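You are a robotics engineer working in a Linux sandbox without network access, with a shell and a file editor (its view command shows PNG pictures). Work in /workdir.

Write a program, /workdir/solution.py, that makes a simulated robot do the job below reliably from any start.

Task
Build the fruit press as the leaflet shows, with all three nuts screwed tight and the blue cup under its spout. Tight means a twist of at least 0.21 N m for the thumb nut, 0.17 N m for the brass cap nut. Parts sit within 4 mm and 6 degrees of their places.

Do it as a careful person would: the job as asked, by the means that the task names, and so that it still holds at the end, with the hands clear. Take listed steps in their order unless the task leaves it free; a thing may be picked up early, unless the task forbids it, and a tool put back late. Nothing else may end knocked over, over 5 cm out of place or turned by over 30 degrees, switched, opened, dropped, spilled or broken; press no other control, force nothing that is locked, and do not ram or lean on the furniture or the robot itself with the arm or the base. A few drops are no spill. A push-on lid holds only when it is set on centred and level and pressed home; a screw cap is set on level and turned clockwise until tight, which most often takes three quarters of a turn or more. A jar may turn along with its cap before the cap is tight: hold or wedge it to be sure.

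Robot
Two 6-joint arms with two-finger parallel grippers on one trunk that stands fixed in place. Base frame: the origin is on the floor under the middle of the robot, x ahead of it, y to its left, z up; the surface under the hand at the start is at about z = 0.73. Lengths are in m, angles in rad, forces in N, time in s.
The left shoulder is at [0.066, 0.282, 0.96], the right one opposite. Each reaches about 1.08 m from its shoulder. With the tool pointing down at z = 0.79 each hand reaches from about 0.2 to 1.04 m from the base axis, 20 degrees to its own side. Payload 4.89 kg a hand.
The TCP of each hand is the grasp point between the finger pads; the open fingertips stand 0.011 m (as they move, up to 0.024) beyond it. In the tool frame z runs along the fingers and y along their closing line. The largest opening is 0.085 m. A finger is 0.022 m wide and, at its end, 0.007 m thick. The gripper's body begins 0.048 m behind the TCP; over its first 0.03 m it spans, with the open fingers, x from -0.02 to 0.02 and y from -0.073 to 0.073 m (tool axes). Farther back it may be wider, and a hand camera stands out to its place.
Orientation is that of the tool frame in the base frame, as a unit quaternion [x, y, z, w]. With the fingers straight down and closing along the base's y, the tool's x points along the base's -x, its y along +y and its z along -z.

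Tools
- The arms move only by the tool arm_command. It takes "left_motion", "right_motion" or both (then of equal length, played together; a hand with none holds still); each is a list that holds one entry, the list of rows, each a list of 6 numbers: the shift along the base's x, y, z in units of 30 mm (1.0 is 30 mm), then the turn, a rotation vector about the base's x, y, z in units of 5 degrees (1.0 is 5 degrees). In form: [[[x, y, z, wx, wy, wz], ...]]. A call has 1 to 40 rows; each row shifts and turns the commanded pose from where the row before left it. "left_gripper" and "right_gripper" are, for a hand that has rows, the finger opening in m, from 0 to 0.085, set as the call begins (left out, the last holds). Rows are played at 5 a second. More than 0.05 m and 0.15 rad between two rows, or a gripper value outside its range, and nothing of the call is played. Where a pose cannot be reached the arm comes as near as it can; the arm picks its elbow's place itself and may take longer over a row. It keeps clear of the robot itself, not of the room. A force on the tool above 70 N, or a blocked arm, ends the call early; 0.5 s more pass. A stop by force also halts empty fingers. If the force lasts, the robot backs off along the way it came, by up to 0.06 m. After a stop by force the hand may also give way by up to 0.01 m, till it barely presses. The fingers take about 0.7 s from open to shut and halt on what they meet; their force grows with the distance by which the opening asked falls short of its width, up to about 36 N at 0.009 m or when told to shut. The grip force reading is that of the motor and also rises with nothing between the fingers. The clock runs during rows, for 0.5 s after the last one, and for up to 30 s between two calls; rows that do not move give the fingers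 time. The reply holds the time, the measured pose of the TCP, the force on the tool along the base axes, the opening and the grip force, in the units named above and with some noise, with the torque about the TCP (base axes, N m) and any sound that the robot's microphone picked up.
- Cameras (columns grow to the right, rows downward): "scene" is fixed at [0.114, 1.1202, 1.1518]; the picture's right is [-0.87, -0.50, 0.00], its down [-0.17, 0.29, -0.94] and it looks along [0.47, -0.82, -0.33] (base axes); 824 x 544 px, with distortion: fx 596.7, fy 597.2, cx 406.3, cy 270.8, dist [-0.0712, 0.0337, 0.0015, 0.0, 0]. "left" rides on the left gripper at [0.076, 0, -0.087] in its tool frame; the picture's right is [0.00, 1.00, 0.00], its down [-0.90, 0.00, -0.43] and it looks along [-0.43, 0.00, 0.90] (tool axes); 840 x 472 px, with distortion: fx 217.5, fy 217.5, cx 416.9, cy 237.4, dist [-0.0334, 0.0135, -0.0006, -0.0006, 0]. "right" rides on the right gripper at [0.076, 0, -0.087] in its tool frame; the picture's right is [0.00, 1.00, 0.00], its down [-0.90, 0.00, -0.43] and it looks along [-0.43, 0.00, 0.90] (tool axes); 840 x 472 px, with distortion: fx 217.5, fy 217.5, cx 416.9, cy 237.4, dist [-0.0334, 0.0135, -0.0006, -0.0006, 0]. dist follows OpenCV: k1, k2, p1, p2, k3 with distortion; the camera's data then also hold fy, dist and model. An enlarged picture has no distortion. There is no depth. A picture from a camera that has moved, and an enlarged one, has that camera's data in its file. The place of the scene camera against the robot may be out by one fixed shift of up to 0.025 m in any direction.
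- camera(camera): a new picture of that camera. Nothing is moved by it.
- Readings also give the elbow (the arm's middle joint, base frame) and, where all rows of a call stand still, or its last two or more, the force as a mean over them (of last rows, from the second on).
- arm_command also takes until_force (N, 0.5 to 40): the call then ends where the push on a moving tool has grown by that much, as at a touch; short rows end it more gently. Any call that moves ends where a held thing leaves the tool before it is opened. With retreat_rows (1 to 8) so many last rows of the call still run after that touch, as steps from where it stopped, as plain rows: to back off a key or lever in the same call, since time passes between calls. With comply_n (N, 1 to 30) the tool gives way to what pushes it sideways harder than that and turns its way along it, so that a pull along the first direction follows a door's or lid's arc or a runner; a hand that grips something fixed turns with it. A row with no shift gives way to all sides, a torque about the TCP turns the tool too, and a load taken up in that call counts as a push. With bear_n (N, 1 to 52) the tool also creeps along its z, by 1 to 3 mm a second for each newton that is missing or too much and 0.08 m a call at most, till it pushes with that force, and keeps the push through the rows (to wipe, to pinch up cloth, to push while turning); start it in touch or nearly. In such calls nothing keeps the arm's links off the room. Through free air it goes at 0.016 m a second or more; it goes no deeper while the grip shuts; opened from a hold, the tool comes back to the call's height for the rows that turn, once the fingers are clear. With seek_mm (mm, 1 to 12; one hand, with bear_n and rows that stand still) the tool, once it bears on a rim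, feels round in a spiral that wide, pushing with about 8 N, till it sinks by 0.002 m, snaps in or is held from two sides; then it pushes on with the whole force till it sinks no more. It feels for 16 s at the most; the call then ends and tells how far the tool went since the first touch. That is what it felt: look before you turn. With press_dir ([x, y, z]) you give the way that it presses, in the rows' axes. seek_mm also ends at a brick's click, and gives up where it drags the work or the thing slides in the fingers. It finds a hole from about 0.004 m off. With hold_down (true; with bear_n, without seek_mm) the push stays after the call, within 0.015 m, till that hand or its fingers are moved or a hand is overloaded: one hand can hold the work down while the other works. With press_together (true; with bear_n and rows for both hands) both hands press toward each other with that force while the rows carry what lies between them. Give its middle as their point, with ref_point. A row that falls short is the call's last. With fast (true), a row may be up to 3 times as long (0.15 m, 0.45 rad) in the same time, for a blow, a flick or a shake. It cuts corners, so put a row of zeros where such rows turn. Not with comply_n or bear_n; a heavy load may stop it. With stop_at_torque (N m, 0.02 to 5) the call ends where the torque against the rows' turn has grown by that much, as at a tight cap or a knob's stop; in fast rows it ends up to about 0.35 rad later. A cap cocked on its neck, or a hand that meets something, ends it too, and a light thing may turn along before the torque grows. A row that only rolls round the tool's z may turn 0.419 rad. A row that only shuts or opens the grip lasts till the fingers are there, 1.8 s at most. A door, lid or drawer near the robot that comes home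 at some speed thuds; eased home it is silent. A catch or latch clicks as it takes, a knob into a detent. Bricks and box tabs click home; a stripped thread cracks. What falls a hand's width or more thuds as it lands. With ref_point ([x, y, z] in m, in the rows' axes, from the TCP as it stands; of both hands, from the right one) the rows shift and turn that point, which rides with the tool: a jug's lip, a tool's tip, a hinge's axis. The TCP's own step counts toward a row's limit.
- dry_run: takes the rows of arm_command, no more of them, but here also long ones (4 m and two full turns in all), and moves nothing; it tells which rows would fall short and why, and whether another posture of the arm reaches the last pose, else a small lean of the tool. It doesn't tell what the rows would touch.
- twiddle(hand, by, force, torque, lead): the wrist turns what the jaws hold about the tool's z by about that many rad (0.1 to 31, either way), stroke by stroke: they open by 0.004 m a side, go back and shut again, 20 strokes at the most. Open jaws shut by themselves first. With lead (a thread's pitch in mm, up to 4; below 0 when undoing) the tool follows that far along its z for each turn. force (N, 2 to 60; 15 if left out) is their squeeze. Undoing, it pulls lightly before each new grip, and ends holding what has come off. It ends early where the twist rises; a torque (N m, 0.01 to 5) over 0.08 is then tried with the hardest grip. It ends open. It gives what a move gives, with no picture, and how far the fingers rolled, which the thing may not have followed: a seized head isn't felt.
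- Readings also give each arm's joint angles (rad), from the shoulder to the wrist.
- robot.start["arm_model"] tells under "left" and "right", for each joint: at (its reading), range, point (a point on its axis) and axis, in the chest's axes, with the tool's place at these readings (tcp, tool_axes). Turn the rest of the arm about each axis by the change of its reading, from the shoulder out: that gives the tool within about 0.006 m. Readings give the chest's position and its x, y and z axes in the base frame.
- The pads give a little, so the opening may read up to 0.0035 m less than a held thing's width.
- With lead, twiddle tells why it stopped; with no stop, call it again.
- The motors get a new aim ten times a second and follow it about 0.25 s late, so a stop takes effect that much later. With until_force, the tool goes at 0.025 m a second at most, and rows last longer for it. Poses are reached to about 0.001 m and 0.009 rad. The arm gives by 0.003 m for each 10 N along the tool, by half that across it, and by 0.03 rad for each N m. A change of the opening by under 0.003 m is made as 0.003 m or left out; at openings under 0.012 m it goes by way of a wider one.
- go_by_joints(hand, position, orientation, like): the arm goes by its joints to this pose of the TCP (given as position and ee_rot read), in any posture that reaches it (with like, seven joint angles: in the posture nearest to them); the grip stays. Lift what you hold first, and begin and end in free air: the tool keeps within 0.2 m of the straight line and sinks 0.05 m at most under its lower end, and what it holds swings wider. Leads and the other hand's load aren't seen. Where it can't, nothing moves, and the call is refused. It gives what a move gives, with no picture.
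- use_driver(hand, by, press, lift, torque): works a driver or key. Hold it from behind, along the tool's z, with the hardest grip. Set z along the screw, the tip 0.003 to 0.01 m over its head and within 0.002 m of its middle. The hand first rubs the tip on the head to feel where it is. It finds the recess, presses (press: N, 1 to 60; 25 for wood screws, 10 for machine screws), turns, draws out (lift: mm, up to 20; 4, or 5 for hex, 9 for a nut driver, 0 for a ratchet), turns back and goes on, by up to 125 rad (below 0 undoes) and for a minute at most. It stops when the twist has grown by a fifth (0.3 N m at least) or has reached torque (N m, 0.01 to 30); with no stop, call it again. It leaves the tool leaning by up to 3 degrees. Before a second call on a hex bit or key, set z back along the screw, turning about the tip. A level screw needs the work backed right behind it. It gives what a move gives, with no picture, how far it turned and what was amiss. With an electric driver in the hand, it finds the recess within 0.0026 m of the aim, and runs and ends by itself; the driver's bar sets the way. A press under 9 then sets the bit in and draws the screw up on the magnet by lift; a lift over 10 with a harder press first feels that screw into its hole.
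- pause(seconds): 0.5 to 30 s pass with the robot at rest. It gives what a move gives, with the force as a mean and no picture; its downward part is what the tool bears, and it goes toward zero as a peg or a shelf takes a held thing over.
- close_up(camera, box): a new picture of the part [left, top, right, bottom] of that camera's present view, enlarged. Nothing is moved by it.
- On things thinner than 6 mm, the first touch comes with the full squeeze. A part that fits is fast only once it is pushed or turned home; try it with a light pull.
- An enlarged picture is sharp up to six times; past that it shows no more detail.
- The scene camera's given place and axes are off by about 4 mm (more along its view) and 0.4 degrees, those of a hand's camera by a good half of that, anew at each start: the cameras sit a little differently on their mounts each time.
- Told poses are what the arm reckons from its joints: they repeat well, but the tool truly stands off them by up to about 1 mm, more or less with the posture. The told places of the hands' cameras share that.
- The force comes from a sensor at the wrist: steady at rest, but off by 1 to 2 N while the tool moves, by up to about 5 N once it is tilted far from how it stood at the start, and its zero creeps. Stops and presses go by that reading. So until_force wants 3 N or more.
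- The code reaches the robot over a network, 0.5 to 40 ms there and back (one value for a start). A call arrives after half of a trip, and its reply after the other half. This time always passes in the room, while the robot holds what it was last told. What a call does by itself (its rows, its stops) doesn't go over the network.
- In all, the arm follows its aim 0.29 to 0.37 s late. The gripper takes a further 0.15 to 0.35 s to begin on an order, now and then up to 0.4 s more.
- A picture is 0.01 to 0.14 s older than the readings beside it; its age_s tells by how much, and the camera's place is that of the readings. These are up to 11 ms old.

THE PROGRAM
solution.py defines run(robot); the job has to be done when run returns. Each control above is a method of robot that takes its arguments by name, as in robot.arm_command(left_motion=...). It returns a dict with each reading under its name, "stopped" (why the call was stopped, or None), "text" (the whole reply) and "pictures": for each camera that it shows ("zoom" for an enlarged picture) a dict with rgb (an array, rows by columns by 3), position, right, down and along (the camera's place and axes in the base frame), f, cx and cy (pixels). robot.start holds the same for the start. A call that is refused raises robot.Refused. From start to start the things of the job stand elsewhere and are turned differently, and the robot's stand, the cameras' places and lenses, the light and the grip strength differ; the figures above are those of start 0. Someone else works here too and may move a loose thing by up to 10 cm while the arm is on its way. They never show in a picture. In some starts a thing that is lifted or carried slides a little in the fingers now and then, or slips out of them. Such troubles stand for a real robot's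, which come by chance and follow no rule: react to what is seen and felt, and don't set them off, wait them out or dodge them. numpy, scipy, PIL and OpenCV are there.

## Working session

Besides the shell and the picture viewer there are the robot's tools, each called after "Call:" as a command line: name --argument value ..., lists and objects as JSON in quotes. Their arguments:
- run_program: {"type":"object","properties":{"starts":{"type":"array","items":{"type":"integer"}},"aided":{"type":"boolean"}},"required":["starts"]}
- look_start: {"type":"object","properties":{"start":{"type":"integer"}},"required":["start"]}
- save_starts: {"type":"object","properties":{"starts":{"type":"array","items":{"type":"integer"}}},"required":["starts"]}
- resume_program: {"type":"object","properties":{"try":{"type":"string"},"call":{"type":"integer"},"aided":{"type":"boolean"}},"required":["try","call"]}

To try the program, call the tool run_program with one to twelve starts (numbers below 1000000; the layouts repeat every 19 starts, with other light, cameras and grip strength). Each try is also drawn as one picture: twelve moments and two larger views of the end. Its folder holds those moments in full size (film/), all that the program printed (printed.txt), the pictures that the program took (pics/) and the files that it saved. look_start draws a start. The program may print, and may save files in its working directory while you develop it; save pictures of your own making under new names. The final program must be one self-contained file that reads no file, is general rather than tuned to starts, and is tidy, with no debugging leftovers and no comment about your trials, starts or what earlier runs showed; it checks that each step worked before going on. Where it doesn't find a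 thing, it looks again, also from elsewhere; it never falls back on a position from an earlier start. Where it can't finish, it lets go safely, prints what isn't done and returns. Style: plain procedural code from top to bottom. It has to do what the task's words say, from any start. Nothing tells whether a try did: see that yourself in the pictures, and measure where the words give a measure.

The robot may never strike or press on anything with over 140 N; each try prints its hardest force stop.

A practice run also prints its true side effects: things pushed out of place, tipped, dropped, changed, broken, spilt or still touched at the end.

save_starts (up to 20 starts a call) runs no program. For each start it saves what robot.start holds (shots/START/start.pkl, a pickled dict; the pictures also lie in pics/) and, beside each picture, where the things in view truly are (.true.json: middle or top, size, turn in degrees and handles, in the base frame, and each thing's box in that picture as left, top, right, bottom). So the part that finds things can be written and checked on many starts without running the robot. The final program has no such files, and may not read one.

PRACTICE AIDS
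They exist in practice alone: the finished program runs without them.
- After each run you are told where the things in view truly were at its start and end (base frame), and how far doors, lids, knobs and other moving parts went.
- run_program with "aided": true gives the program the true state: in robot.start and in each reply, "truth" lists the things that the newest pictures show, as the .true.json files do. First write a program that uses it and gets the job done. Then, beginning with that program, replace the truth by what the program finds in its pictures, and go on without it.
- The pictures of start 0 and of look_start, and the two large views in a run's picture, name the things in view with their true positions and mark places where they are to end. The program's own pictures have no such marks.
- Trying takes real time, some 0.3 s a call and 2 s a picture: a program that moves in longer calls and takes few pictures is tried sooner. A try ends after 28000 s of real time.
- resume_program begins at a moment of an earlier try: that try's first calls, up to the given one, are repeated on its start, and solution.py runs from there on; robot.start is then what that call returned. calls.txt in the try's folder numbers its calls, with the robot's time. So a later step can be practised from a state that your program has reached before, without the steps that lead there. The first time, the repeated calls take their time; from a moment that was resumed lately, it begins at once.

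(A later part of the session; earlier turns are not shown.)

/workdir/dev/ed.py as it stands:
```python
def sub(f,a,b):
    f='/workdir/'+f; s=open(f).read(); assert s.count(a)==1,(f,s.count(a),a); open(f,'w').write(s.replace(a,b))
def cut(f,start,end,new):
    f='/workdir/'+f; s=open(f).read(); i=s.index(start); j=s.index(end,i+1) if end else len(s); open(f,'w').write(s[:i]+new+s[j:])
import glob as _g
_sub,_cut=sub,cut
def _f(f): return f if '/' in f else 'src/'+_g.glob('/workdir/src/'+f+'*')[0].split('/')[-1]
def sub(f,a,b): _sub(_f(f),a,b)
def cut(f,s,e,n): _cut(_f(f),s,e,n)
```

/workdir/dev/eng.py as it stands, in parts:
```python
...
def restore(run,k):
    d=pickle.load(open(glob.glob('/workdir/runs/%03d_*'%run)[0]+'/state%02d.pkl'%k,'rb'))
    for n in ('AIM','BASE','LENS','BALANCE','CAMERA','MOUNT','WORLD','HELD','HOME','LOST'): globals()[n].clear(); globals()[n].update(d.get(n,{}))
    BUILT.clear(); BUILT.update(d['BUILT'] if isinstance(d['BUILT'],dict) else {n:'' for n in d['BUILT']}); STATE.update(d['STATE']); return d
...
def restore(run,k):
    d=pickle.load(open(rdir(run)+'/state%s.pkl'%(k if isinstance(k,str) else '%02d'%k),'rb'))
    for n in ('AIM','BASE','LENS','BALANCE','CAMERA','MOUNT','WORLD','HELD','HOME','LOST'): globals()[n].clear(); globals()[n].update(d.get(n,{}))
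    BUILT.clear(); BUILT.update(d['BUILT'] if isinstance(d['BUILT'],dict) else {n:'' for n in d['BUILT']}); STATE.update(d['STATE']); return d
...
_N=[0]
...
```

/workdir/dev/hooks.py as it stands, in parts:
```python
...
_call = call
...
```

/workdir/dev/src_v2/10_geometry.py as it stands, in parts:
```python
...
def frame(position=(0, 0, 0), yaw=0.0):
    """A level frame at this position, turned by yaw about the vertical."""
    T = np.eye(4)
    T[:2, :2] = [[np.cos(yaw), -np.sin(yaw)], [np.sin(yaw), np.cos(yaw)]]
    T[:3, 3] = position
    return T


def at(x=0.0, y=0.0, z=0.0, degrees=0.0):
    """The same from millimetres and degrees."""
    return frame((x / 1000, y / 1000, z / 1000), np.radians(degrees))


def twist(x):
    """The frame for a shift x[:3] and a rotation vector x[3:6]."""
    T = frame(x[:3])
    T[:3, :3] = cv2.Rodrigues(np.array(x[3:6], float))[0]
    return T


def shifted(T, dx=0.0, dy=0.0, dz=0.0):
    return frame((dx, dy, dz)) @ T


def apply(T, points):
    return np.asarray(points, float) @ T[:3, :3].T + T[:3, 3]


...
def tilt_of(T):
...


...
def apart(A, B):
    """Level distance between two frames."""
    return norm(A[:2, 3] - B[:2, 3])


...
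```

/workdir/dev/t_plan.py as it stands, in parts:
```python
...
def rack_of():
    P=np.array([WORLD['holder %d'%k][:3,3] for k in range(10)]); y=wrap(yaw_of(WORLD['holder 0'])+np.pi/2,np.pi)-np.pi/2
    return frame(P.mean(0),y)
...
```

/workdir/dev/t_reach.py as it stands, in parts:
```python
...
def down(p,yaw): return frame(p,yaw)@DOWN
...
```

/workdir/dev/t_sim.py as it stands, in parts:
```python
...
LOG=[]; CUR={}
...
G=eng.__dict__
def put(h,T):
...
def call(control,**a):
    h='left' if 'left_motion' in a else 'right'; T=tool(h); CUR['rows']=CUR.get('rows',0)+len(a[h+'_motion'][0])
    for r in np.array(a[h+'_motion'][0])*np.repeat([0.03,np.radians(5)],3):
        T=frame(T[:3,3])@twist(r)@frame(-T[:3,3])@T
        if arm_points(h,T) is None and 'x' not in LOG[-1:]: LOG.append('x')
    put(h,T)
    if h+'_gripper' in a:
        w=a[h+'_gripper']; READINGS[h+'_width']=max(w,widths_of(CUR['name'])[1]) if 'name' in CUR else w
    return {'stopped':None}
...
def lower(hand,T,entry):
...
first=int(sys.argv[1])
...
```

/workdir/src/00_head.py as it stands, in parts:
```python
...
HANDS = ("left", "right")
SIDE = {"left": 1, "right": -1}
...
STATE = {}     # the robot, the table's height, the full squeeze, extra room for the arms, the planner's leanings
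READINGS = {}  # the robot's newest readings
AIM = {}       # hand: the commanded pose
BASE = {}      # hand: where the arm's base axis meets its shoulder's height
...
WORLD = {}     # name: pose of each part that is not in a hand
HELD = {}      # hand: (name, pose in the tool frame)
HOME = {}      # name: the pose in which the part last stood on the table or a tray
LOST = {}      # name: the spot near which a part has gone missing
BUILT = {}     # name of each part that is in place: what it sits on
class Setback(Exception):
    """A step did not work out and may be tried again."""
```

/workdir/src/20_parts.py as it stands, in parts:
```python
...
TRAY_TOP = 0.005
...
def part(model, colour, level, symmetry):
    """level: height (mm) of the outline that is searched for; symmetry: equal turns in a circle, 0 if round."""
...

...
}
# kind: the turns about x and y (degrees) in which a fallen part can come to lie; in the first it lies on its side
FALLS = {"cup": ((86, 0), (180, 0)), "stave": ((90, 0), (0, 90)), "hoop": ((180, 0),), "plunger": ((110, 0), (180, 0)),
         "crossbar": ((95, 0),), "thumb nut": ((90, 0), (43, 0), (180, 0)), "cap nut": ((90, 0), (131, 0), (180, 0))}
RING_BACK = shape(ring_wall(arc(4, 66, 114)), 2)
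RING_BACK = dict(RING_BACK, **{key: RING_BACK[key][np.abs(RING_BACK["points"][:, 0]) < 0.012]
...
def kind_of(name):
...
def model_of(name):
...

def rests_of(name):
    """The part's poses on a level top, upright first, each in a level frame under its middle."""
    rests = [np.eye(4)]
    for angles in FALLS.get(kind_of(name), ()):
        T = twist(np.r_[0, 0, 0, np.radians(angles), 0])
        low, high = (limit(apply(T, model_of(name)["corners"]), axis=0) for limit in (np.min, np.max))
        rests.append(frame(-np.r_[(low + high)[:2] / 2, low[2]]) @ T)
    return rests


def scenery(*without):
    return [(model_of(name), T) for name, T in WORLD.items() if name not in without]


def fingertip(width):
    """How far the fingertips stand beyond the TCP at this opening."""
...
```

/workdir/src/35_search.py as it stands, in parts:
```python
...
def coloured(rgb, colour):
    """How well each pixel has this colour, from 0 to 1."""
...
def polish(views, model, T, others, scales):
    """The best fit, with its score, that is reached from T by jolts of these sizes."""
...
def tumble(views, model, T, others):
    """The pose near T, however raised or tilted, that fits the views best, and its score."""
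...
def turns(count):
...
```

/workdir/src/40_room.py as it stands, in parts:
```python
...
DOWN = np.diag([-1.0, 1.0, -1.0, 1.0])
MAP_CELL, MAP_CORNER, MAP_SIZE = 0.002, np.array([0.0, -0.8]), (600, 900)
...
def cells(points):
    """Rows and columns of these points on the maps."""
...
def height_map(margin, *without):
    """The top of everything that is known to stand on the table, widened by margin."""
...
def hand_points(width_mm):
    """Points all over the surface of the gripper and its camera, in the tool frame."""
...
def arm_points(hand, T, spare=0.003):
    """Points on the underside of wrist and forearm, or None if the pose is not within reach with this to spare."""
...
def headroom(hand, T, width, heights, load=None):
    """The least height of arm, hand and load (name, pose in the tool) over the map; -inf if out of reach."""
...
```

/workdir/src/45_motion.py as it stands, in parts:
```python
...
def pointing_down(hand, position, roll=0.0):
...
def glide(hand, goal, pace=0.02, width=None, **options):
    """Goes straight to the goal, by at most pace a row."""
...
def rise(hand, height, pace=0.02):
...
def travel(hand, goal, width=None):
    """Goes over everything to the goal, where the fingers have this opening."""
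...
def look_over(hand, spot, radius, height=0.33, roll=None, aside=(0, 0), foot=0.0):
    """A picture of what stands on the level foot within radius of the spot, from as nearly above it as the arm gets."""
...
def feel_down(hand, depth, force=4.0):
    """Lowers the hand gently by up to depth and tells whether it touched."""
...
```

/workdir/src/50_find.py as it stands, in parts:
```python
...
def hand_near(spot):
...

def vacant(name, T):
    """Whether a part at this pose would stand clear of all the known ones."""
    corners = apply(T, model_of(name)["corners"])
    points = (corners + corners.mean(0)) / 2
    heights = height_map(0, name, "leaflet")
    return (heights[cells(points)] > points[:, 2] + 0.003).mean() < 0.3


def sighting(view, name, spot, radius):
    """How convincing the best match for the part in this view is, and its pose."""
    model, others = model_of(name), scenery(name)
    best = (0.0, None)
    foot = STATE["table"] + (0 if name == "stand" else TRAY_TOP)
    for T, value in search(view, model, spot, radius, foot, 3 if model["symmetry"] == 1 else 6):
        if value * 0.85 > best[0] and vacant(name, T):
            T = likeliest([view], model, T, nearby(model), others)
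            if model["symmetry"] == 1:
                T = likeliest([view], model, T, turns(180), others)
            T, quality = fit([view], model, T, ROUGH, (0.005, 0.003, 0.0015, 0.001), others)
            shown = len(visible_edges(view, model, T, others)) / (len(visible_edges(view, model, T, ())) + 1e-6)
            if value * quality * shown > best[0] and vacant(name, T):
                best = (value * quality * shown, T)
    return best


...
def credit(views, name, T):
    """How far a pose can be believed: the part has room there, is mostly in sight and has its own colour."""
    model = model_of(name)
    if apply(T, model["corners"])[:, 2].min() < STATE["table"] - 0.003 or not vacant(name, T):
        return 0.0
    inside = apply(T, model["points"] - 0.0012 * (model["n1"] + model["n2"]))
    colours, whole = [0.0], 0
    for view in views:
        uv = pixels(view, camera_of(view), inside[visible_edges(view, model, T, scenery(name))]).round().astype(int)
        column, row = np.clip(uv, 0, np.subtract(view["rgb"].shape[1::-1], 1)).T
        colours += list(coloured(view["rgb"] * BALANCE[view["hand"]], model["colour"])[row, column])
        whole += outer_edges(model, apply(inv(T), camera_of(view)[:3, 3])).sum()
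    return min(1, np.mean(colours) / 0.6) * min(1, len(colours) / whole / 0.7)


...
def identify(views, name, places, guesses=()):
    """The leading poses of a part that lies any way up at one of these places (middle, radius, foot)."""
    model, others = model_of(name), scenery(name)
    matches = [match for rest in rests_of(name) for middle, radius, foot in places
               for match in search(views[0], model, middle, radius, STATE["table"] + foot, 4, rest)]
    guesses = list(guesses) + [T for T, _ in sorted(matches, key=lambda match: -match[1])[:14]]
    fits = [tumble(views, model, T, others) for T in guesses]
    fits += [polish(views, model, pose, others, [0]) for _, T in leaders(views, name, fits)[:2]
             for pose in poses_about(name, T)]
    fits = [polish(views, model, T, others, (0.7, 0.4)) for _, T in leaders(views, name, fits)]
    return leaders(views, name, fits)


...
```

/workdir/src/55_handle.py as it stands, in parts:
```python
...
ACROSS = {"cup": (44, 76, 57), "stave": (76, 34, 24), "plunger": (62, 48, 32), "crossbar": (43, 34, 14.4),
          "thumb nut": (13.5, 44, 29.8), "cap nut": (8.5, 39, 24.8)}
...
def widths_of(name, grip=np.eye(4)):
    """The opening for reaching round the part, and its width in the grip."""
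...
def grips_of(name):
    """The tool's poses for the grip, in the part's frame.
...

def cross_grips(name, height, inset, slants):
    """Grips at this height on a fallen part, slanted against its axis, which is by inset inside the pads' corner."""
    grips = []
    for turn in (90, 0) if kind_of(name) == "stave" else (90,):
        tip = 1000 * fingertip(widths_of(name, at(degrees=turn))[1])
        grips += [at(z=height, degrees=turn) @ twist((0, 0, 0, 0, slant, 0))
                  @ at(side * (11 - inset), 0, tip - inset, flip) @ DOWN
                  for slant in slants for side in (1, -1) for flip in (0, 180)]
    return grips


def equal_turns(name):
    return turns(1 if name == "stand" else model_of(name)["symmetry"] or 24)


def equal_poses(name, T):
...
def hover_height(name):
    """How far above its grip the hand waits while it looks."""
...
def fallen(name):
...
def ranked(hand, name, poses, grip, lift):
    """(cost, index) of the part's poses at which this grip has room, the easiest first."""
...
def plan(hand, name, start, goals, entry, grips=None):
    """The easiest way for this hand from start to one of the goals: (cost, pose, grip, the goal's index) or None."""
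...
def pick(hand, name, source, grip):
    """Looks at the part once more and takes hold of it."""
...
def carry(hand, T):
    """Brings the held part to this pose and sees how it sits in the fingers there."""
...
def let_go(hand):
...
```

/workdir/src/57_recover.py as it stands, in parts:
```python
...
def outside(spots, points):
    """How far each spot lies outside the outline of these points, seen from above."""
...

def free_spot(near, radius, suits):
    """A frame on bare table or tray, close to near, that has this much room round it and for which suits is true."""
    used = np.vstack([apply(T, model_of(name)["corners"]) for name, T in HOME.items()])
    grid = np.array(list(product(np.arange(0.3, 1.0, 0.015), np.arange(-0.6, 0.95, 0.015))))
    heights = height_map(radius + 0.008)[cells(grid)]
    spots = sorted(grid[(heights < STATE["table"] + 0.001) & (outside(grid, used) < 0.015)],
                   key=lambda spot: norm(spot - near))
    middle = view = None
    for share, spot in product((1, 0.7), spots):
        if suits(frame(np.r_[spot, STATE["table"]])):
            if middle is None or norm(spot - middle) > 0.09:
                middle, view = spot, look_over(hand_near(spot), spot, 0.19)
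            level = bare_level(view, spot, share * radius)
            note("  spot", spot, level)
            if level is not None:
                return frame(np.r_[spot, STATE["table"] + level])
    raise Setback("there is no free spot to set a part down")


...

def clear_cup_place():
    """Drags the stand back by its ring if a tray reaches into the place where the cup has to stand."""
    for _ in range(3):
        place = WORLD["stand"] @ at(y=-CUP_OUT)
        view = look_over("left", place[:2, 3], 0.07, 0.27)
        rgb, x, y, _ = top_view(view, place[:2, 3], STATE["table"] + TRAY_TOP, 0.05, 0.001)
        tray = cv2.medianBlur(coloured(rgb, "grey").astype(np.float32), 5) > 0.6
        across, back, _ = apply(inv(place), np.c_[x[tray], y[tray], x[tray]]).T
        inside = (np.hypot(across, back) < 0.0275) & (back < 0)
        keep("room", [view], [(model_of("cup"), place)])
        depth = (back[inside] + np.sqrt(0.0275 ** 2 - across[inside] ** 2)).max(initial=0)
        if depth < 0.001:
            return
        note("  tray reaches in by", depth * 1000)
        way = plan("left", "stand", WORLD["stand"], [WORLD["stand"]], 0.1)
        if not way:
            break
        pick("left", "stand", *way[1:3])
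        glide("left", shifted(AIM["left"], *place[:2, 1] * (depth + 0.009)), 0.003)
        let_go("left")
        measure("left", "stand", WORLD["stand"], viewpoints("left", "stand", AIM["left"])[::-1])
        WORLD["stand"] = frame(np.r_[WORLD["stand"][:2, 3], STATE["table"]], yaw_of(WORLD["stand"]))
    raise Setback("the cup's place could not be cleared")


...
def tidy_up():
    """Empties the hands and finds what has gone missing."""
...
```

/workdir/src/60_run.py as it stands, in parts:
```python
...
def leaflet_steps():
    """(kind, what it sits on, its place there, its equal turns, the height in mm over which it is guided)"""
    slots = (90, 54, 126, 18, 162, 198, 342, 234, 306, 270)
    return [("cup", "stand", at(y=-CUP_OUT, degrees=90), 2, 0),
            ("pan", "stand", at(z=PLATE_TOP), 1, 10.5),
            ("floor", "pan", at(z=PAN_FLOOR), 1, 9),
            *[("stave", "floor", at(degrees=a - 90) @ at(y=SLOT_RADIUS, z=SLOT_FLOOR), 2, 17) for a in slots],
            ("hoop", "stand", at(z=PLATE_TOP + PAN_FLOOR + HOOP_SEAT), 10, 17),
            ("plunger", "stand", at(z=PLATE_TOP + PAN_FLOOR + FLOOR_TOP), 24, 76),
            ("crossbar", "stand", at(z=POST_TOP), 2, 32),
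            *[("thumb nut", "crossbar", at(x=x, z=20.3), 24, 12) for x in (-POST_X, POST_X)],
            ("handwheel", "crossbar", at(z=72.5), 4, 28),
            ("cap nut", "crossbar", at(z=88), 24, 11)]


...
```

```bash
cd /workdir/dev; cp -r ../src src_v3; python - <<'E'
from ed import *
# parts
cut('20_parts','# kind: the turns about x and y','RING_BACK = shape','''# kind: the tilts (degrees) at which a fallen part can come to lie; at the first it lies on its side
FALLS = {"cup": (86, 180), "stave": (90,), "hoop": (180,), "plunger": (110, 180), "crossbar": (95,),
         "thumb nut": (90, 43, 180), "cap nut": (90, 131, 180)}
''')
cut('20_parts','def rests_of(name)','def scenery(','''def resting(name, tilt):
    """The part's poses on a level top at this tilt (degrees), each in a level frame under its middle."""
    rests = []
    for spin in (0, 90) if kind_of(name) == "stave" and tilt else (0,):
        T = twist((0, 0, 0, np.radians(tilt), 0, 0)) @ at(degrees=spin)
        low, high = (limit(corners_of(name, T), axis=0) for limit in (np.min, np.max))
        rests.append(frame(-np.r_[(low + high)[:2] / 2, low[2]]) @ T)
    return rests


def rests_of(name):
    return [np.eye(4)] + [T for tilt in FALLS.get(kind_of(name), ()) for T in resting(name, tilt)]


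''')
sub('20_parts','def resting(name','''def corners_of(name, T):
    return apply(T, model_of(name)["corners"])


def resting(name''')
import re,glob
for f in glob.glob('/workdir/src/[3-6]*.py'):
    s=open(f).read()
    s=re.sub(r'apply\(([A-Za-z_\[\]]+), model_of\((\w+)\)\["corners"\]\)',r'corners_of(\2, \1)',s)
    open(f,'w').write(s)
# find
cut('50_find','def vacant(','def sighting(','''def vacant(name, T):
    """Whether a part at this pose would stand clear of all the known ones; a fallen one may lie under the press."""
    corners = corners_of(name, T)
    points = (corners + corners.mean(0)) / 2
    low = name in LOST and corners[:, 2].max() < STATE["table"] + 0.05
    heights = height_map(0, name, "leaflet", *[other for other in ("stand", *BUILT) if low and other != "cup"])
    return (heights[cells(points)] > points[:, 2] + 0.003).mean() < 0.3


''')
sub('50_find','''    """How far a pose can be believed: the part has room there, is mostly in sight and has its own colour."""
    model = model_of(name)
    if apply(T, model["corners"])[:, 2].min() < STATE["table"] - 0.003 or not vacant(name, T):
        return 0.0
    inside = apply(T, model["points"] - 0.0012 * (model["n1"] + model["n2"]))
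''','''    """How far a pose can be believed: the part has room and support, is mostly in sight and has its own colour."""
    model = model_of(name)
    inside = apply(T, model["points"] - 0.0012 * (model["n1"] + model["n2"]))
    support = height_map(0.004, name, "leaflet")[cells(inside)].max()
    if not (STATE["table"] - 0.003 < corners_of(name, T)[:, 2].min() < support + 0.016 and vacant(name, T)):
        return 0.0
''')
sub('50_find','''STATE["table"] + foot, 4, rest)]
    guesses = list(guesses) + [T for T, _ in sorted(matches, key=lambda match: -match[1])[:14]]
    fits = [tumble(views, model, T, others) for T in guesses]
''','''STATE["table"] + foot, 10, rest)]
    guesses = list(guesses) + [T for T, _ in sorted(matches, key=lambda match: -match[1])]
    fits = [tumble(views, model, T, others) for T in guesses[:14]]
    fits += [polish(views, model, T, others, [0]) for T in guesses]
''')
# handle
cut('55_handle','def cross_grips','def equal_turns','''def cross_grips(name, inset):
    """Grips for a fallen part, slanted against its axis, which passes by inset (mm) inside a corner of the pads."""
    stave, grips = kind_of(name) == "stave", []
    places = [(ACROSS[kind_of(name)][0], slant) for slant in (45, 55, 35, 25, 65, 90, 115, 125, 135, 145, 155)]
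    places += [(height, 90) for height in (44, 60) if stave]
    for turn, (height, slant), side, flip in product((90, 0) if stave else (90,), places, (1, -1), (0, 180)):
        tip = 1000 * fingertip(widths_of(name, at(degrees=turn))[1])
        grips.append(at(z=height, degrees=turn) @ twist((0, 0, 0, 0, np.radians(slant), 0))
                     @ at(side * (11 - inset), 0, tip - inset, flip) @ DOWN)
    return grips


''')
cut('57_recover','def free_spot(','def clear_cup_place','''def room_at(name, points):
    """How far these points are from the tall things other than the part."""
    low = np.uint8(height_map(0, name) < STATE["table"] + 0.04)
    return cv2.distanceTransform(low, cv2.DIST_L2, 5)[cells(points)] * MAP_CELL


def free_spot(name, spacing, way_to):
    """What way_to gives for a frame at an open spot near the part, and the height of that spot over the table."""
    radius = max(0.03, np.ptp(model_of(name)["corners"], axis=0).max() / 2)
    spots = np.array(list(product(np.arange(0.3, 1.0, spacing), np.arange(-0.6, 0.95, spacing))))
    spots = spots[outside(spots, np.vstack([corners_of(other, T) for other, T in HOME.items()])) < 0.015]
    for other, T in WORLD.items():
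        spots = spots[outside(spots, corners_of(other, T)) > radius + 0.008]
    costs = 0.2 * norm(spots - WORLD[name][:2, 3], axis=1) - np.minimum(room_at(name, spots), 0.15)
    middle = view = None
    for share, spot in product((1, 0.7), spots[np.argsort(costs)]):
        if middle is not None and norm(spot - middle) < 0.09 and bare_level(view, spot, share * radius) is None:
            continue
        way = way_to(frame(np.r_[spot, STATE["table"]]))
        if way:
            if middle is None or norm(spot - middle) > 0.09:
                middle, view = spot, look_over(hand_near(spot), spot, 0.19)
            level = bare_level(view, spot, share * radius)
            note("  spot", spot, level)
            if level is not None:
                return way, level
    raise Setback(f"there is no free spot for the {kind_of(name)}")


def set_down(hand, T):
    """Sets the held part on the table or a tray, in the pose T."""
    carry(hand, shifted(T, dz=0.045))
    lower(hand, T, 0.02)
    let_go(hand)


def move_aside(name, spacing, way_to):
    """Takes the part, draws it out from under the press if it lies there, and sets it down at a free spot."""
    (hand, source, grip, goal), level = free_spot(name, spacing, way_to)
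    note("== move", name, hand, "call", _N[0], np.degrees([tilt_of(source), tilt_of(goal), np.pi - tilt_of(source @ grip), np.pi - tilt_of(goal @ grip)]), goal[:3, 3])
    pick(hand, name, source, grip)
    rise(hand, 0.028, 0.008)
    points = apply(AIM[hand] @ HELD[hand][1], model_of(name)["points"])
    away = (AIM[hand] - WORLD["stand"])[:3, 3] * (1, 1, 0) / apart(AIM[hand], WORLD["stand"])
    if points[:, 2].max() < STATE["table"] + 0.06:
        depth = outside(points[:, :2], corners_of("stand", WORLD["stand"])).min()
        glide(hand, shifted(AIM[hand], *away * max(0, 0.01 - 1.4 * depth)), 0.006)
    set_down(hand, shifted(goal, dz=level))


def way_by(holds, name, goals):
    """The first of the holds (hand, pose, grip) that brings the part to one of the goals, with that goal."""
    for hand, source, grip in holds:
        way = plan(hand, name, source, goals, 0.02, [grip])
        if way:
            return hand, way[1], grip, goals[way[3]]
    return None


def hand_over(name, goals, entry):
    """Has one hand set the part down where the other can take it on to one of the goals."""
    for giver, taker in (HANDS, HANDS[::-1]):
        if any(ranked(taker, name, goals, grip, entry + 0.025) for grip in grips_of(name)):
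            if plan(giver, name, WORLD[name], equal_poses(name, WORLD[name]), 0.02):
                break
    else:
        raise Setback(f"neither hand can bring the {kind_of(name)} to its place")

    def way_to(spot):
        above = spot[:3, 3] + (0, 0, 0.18)
        return (all(arm_points(hand, pointing_down(hand, above)) is not None for hand in HANDS)
                and plan(taker, name, spot, goals, entry)
                and way_by([(giver, WORLD[name], grip) for grip in grips_of(name)], name, equal_poses(name, spot)))

    move_aside(name, 0.015, way_to)


def holds_of(name, T):
    """Each (hand, pose, grip) by which a fallen part at T can be taken, the firmest first."""
    ends = [T, T @ at(z=88) @ DOWN] if kind_of(name) == "stave" else [T]
    return [(hand, pose, grip) for inset in (8, 5.5, 3.5, 2) for grip in cross_grips(name, inset) for pose in ends
            for hand in HANDS if ranked(hand, name, equal_poses(name, pose), grip, hover_height(name))]


def push_out(name):
    """Pushes a part that is hemmed in to a more open place, with the shut fingers."""
    points = apply(WORLD[name], model_of(name)["points"])
    foot = np.r_[points.mean(0)[:2], points[:, 2].min()]
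    hand = hand_near(foot[:2])
    rgb, x, y, _ = top_view(look_over(hand, foot[:2], 0.16, 0.28), foot, foot[2], 0.16, MAP_CELL)
    other = (cv2.medianBlur(coloured(rgb, "wood").astype(np.float32), 5) > 0.5) != (foot[2] < STATE["table"] + 0.003)
    rims = np.c_[x[other], y[other]]
    heights, with_part = height_map(0.002, name).copy(), height_map(0.002)
    np.maximum.at(heights, cells(rims[outside(rims, points) > 0.006]), foot[2] + 0.008)
    shifts = [turn[:3, 0] * length for turn in turns(24) for length in (0.02, 0.035, 0.05, 0.07, 0.09)]
    leans = [twist((0, 0, 0, a, b, 0)) for a, b in sorted(product((0, 0.3, -0.3, 0.55, -0.55), repeat=2), key=norm)]
    gains = [min(room_at(name, points + shift).mean(), 0.08) - 0.2 * norm(shift) for shift in shifts]
    for shift in (shifts[k] for k in np.argsort(gains)[::-1]):
        if max((heights[cells(points + s * shift)] > foot[2] + 0.004).mean() for s in np.linspace(0.2, 1, 9)) > 0.02:
            continue
        back = shift / norm(shift) * -0.002
        behind = next(foot + k * back for k in range(99) if outside((foot + k * back)[None, :2], points) > 0.016)
        for lean, turn in product(leans, turns(4)):
            T = frame(behind, np.arctan2(shift[1], shift[0])) @ lean @ turn @ frame((0, 0, fingertip(0))) @ DOWN
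            T = shifted(T, dz=foot[2] + 0.002 - apply(T, hand_points(0))[:, 2].min())
            if (headroom(hand, T, 0, with_part) > 0
                    and all(headroom(hand, shifted(T, *s * shift), 0, heights) > 0 for s in (0, 0.4, 0.7, 1.1))):
                note("== push", name, hand, "call", _N[0], shift * 1000, np.degrees(np.pi - tilt_of(T)))
                travel(hand, shifted(T, dz=0.03), 0)
                if not feel_down(hand, 0.03):
                    glide(hand, shifted(T, *(shift - 3 * back)), 0.004, until_force=6)
                rise(hand, 0.03, 0.01)
                return
    raise Setback(f"there is no room to take up the fallen {kind_of(name)}")


def set_upright(name):
    """Stands a fallen part up, with the hand slanted one way to take it and the other way to set it down.

    A squat part may be let go a little short of upright. Where one move won't do, the part is first laid on its side
    in a place from which it will."""
    holds, short = holds_of(name, WORLD[name]), 0 if kind_of(name) == "stave" else 18

    def poses(spot, tilt):
        return [spot @ turn @ rest for rest in resting(name, tilt) for turn in turns(12)]

    def way_to(spot):
        if all(arm_points(hand, pointing_down(hand, spot[:3, 3] + (0, 0, 0.1))) is None for hand, _, _ in holds):
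            return None
        side, upright = FALLS[kind_of(name)][0], poses(spot, short)
        ways = (way_by(holds, name, [goal]) for goal in poses(spot, side + short * (tilt_of(WORLD[name]) > 2.4)))
        return way_by(holds, name, upright) or next(
            (way for way in ways if way and way_by(holds_of(name, way[3]), name, upright)), None)

    if holds:
        move_aside(name, 0.05, way_to)
    else:
        push_out(name)
    lose(name)
    tidy_up()


''')
E
cat > t_fall.py <<'E'
"""kinematic rehearsal of set_upright from realistic states. usage: t_fall.py kind seed0 count"""
import sys; args=sys.argv[1:]; sys.argv=['',0,0]
from t_sim import *
import t_sim
kind=args[0]; RUNS=sorted(glob.glob('/workdir/runs/037_*'))
STEP={'stave':12,'thumb nut':17,'cap nut':19,'plunger':14,'cup':0,'crossbar':15}[kind]
TRUE={}
def recover(name,near):
    T=TRUE['T']; t=np.degrees(tilt_of(T))
    if kind!='stave':
        yaw=np.arctan2(T[0,2],-T[1,2]); c=corners_of(name,T); foot=frame(np.r_[c.mean(0)[:2],c[:,2].min()],yaw)
        T=foot if t<25 else foot@resting(name,FALLS[kind][0])[0] if abs(t-FALLS[kind][0])<20 else T
    WORLD[name]=T
_lose=G['lose']
def lose(name):
    TRUE['T']=shifted(WORLD[name],*TRUE.pop('shift',(0,0,0))); _lose(name)
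def note(*a):
    if a[0]=='== move': LOG.append(' %s%s'%(a[2][0],a[5].round().astype(int)))
    if a[0]=='== push': LOG.append(' push%s/%.0f'%(a[5][:2].round(),a[6])); TRUE['shift']=a[5]/1000
    if a[0]=='SETBACK': LOG.append('!%s!'%a[1])
def level_at(p):
    x,y,_=apply(inv(RK),np.r_[p,0]); return max(abs(x)-0.16,abs(y-0.09)-0.175)
def top_view(view,middle,z,radius,cell):
    st=np.arange(-int(radius/cell),int(radius/cell)+1)*cell; x,y=np.meshgrid(middle[0]+st,middle[1]+st)
    P=apply(inv(RK),np.stack([x,y,x*0],-1)); tray=np.maximum(np.abs(P[...,0])-0.16,np.abs(P[...,1]-0.09)-0.175)<0
    return np.where(tray[...,None],(200.,200,200),(180.,130,70)).astype(np.float32),x,y,None
def bare_level(view,spot,radius):
    d=level_at(spot); return TRAY_TOP if d<-radius else 0.0 if d>radius else None
def grasp(hand,name,goal):
    CUR['grip']=inv(WORLD[name])@goal; _grasp(hand,name,goal)
_grasp=G['grasp']; _call=t_sim.call
def call(control,**a):
    r=_call(control,**a); h='left' if 'left_motion' in a else 'right'
    if h+'_gripper' in a: READINGS[h+'_width']=max(a[h+'_gripper'],widths_of(CUR['name'],CUR['grip'])[1]) if 'grip' in CUR else a[h+'_gripper']
    return r
G.update(recover=recover,lose=lose,note=note,top_view=top_view,bare_level=bare_level,grasp=grasp,call=call)
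for seed in range(int(args[1]),int(args[1])+int(args[2])):
    rng=np.random.default_rng(seed); t0=time.time()
    while True:
        run=RUNS[rng.integers(len(RUNS))]
        if os.path.exists(run+'/state%02d.pkl'%STEP): break
    restore(run.split('/')[-1],STEP); STATE.update(robot=Rb,roll=0,leftward=2); LOG.clear(); CUR.clear()
    for h in HANDS:
        AIM[h]=pointing_down(h,BASE[h]+(0.34,0.24*SIDE[h],0.18)); put(h,AIM[h]); READINGS[h+'_width']=0.085
    RK=WORLD['holder 0']@at(112,35)
    if apply(inv(RK),HOME['crossbar'][:3,3])[1]<0: RK=RK@at(degrees=180)
    name=[n for n in WORLD if kind_of(n)==kind and n not in BUILT][0]; del WORLD[name]
    for _ in range(999):
        home=HOME['stave %d'%rng.integers(10)] if kind=='stave' else HOME[name]
        p=home[:2,3]+(WORLD['stand'][:2,3]-home[:2,3])*rng.uniform(0,0.7)+rng.normal(size=2)*0.04
        d=level_at(p); R=rests_of(name)[1:]; T=frame(np.r_[p,STATE['table']+TRAY_TOP*(d<0)],rng.uniform(0,6.3))@R[rng.integers(len(R))]
        P=apply(T,model_of(name)['points']); ds=[level_at(q[:2]) for q in P[::5]]
        under=outside(P[:,:2],corners_of('stand',WORLD['stand']))<0
        if (max(ds)<-0.004 or min(ds)>0) and under.mean()<0.55*(kind=='stave')+1e-9 and (height_map(0.001)[cells(P[~under])]<STATE['table']+0.001).all() and apply(inv(RK),T[:3,3])[1]>-0.1: break
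    WORLD[name]=T; ok=False
    try:
        for _ in range(5):
            set_upright(name)
            if not fallen(name): ok=True; break
    except Setback as e: LOG.append('!%s!'%e)
    sys.stdout.write('%s %d %s t%.0f h%.0f %s u%.1f room%.0f: %s %.0fs\n'%('OK ' if ok else 'BAD',seed,run[-2:],np.degrees(tilt_of(T)),np.ptp(P[:,2])*1000,'tray' if d<0 else 'table',under.mean(),1000*room_at(name,P).mean(),''.join(LOG),time.time()-t0)); sys.stdout.flush()
E
(timeout 560 python t_fall.py stave 0 30 > /tmp/sim_a.txt 2>&1 &
timeout 560 python t_fall.py "thumb nut" 0 30 > /tmp/sim_b.txt 2>&1; wait); cut -c1-170 /tmp/sim_a.txt /tmp/sim_b.txt
```

```text
OK  0 56 t90 h24 table u0.0 room261:  l[90  0 35 55] 2s
OK  1 44 t90 h9 table u0.0 room44:  l[90  0 45 45] 1s
OK  2 56 t90 h9 table u0.0 room21:  push[-87.  23.]/24 l[90  0 45 45] 4s
OK  3 51 t90 h24 tray u0.0 room137:  l[90  0 35 55] 2s
OK  4 49 t90 h9 table u0.0 room50:  l[90  0 45 45] 1s
BAD 5 49 t90 h24 tray u0.0 room88:  push[ -0. -20.]/17 push[ -0. -20.]/0 push[ -0. -20.]/0 push[ -0. -20.]/0 push[ -0. -20.]/0 9s
OK  6 44 t90 h9 table u0.5 room16:  r[90  0 45 45] 1s
OK  7 47 t90 h9 table u0.0 room38:  l[90  0 45 45] 1s
OK  8 49 t90 h24 tray u0.0 room48:  r[90 90  0  0] l[90 90 25 25] l[90  0 35 55] 20s
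OK  9 44 t90 h24 table u0.4 room14:  l[90  0 55 35] 2s
OK  10 51 t90 h24 tray u0.0 room121:  l[90  0 35 55] 2s
OK  11 38 t90 h24 tray u0.0 room163:  l[90  0 35 55] 2s
OK  12 47 t90 h24 table u0.0 room50:  l[90  0 45 45] 2s
OK  13 56 t90 h9 table u0.2 room23:  l[90  0 45 45] 1s
OK  14 38 t90 h9 table u0.0 room25:  push[90.  0.]/24 l[90  0 35 55] 3s
OK  15 49 t90 h24 table u0.0 room63:  l[90  0 35 55] 2s
OK  16 45 t90 h24 table u0.0 room55:  r[90  0 55 35] 2s
OK  17 49 t90 h9 table u0.0 room71:  l[90  0 45 45] 1s
OK  18 56 t90 h9 tray u0.0 room138:  l[90 90  0  0] l[90  0 45 45] 3s
BAD 19 47 t90 h24 tray u0.0 room132: !there is no room to take up the fallen stave! 2s
OK  20 56 t90 h9 table u0.0 room56:  l[90  0 45 45] 1s
OK  21 42 t90 h24 table u0.0 room55:  r[90  0 35 55] 2s
OK  22 51 t90 h24 table u0.0 room52:  l[90  0 35 55] 2s
OK  23 36 t90 h24 table u0.0 room24:  r[90  0 55 35] 2s
OK  24 43 t90 h24 tray u0.0 room119:  push[ -0. -20.]/0 l[90  0 45 45] 4s
OK  25 45 t90 h24 table u0.0 room29:  push[ 17. -10.]/32 l[90  0 45 45] 4s
OK  26 56 t90 h24 table u0.0 room54:  l[90  0 35 55] 2s
BAD 27 36 t90 h24 tray u0.0 room251: !there is no room to take up the fallen stave! 3s
BAD 28 47 t90 h9 table u0.3 room14: !there is no room to take up the fallen stave! 1s
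OK  29 36 t90 h24 tray u0.0 room145:  l[90 90  0  0] l[90  0 35 55] 6s
OK  0 56 t43 h30 tray u0.0 room266:  l[43 18  2 27] 2s
OK  1 44 t90 h29 tray u0.0 room183:  r[90 18 45 27] 2s
OK  2 56 t90 h29 tray u0.0 room102:  r[90 18 35 37] 2s
OK  3 51 t90 h29 table u0.0 room134:  r[90 18 45 27] 2s
OK  4 49 t180 h21 tray u0.0 room170:  r[180 108  55  17] r[90 18 45 27] 9s
BAD 5 49 t180 h21 tray u0.0 room57: !there is no room to take up the fallen thumb nut! 3s
OK  6 44 t43 h30 tray u0.0 room279:  l[43 18  2 27] 2s
OK  7 47 t180 h21 table u0.0 room406:  l[180 108  55  17] r[90 18 45 27] 12s
OK  8 49 t43 h30 tray u0.0 room168:  l[43 18 11 27] 2s
OK  9 44 t180 h21 table u0.0 room33:  r[180 108  55  17] r[90 18 45 27] 9s
OK  10 51 t180 h21 table u0.0 room97:  r[180 108  55  17] l[90 18 45 27] 10s
OK  11 38 t180 h21 table u0.0 room27:  r[180 108  55  17] l[90 18 45 27] 6s
OK  12 47 t90 h29 table u0.0 room38:  r[90 90 35 35] l[90 18 45 27] 7s
OK  13 56 t180 h21 tray u0.0 room73:  r[180 108  55  17] r[90 18 45 27] 6s
OK  14 38 t180 h21 tray u0.0 room85:  r[180 108  55  17] l[90 18 45 27] 7s
OK  15 49 t90 h29 tray u0.0 room168:  l[90 18 45 27] 2s
OK  16 45 t180 h21 tray u0.0 room342:  l[180 108  55  17] r[90 18 45 27] 6s
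OK  17 49 t90 h29 tray u0.0 room244:  l[90 18 45 27] 2s
OK  18 56 t43 h30 tray u0.0 room162:  l[43 18 12 37] 2s
OK  19 47 t43 h30 tray u0.0 room101:  r[43 18 11 27] 2s
OK  20 56 t90 h29 tray u0.0 room190:  r[90 18 45 27] 2s
OK  21 42 t180 h21 tray u0.0 room42:  r[180 108  55  17] l[90 18 45 27] 6s
OK  22 51 t43 h30 table u0.0 room46:  r[43 18  2 27] 3s
OK  23 36 t180 h21 tray u0.0 room146:  r[180 108  55  17] l[90 18 45 27] 6s
OK  24 43 t90 h29 tray u0.0 room165:  l[90 18 45 27] 1s
OK  25 45 t90 h29 table u0.0 room433:  r[90 18 45 27] 1s
OK  26 56 t43 h30 tray u0.0 room215:  l[43 18  2 27] 2s
OK  27 36 t43 h30 tray u0.0 room136:  l[43 18  2 27] 2s
OK  28 47 t180 h21 tray u0.0 room117:  r[180 108  45  27] l[90 18 45 27] 6s
OK  29 36 t90 h29 tray u0.0 room99:  push[ -0. -20.]/0 push[ -0. -20.]/0 push[ -5. -19.]/0 push[ -0. -20.]/0 r[90 18 52 27] 8s
```

```bash
cd /workdir; ls; ls dev src; wc -l src/*; cat dev/cfg.json; cat dev/build.py; cat dev/clean.py
```

```text
dev
m.png
m1.png
m2.png
m3.png
pics
runs
shots
solution.py
src
start0
dev:
D17.pkl
F2.pkl
L17.pkl
S17.pkl
base0.py
build.py
cfg.json
clean.py
draw.py
ed.py
eng.py
fit2.py
fit3.py
fit4.py
fitL.py
fitR.py
hooks.py
lg.sh
mem.txt
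mont.py
names.py
p_floor.py
p_hoop.py
p_hoop2.py
p_hoop3.py
p_hoop4.py
p_id.py
p_small.py
shapefit.py
src_v1
src_v2
src_v3
t_a.py
t_arm.py
t_b.py
t_cal.py
t_close.py
t_close2.py
t_close3.py
t_col.py
t_cup.py
t_drop.py
t_fall.py
t_hold.py
t_id.py
t_idv.py
t_plan.py
t_reach.py
t_search.py
t_sim.py
t_surv.py
tools.py
x_drop.py
x_gather.py
x_grip.py
x_reach.py
x_rec.py
x_shapes.py
x_steps.py

src:
00_head.py
10_geometry.py
20_parts.py
30_vision.py
35_search.py
40_room.py
45_motion.py
50_find.py
55_handle.py
57_recover.py
60_run.py
   36 src/00_head.py
  123 src/10_geometry.py
  138 src/20_parts.py
  150 src/30_vision.py
  151 src/35_search.py
  122 src/40_room.py
  175 src/45_motion.py
  210 src/50_find.py
  376 src/55_handle.py
  207 src/57_recover.py
  123 src/60_run.py
 1811 total
{"always":["cap nut","thumb nut 0","stave 0"],"names":["stave 9","stave 5","plunger","cup","crossbar","hoop","handwheel","pan","floor"],"count":3}
import sys,glob
src=''.join(open(f).read() for f in sorted(glob.glob('/workdir/src/[0-8]*.py')))
extra=''.join(open('/workdir/dev/'+f).read() for f in sys.argv[1:])
open('/workdir/solution.py','w').write(src+extra)
compile(src+extra,'solution.py','exec'); print(len(src.split('\n')),'lines')
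import glob,re,ast
src=''.join(open(f).read() for f in sorted(glob.glob('/workdir/src/[0-8]*.py')))
lines=[l for l in src.split('\n') if not l.strip().startswith(('note(','keep('))]
out='\n'.join(lines).rstrip()+'\n'
open('/workdir/solution.py','w').write(out); compile(out,'solution.py','exec')
print(len(lines),'lines; long:',[i+1 for i,l in enumerate(lines) if len(l)>120])
```

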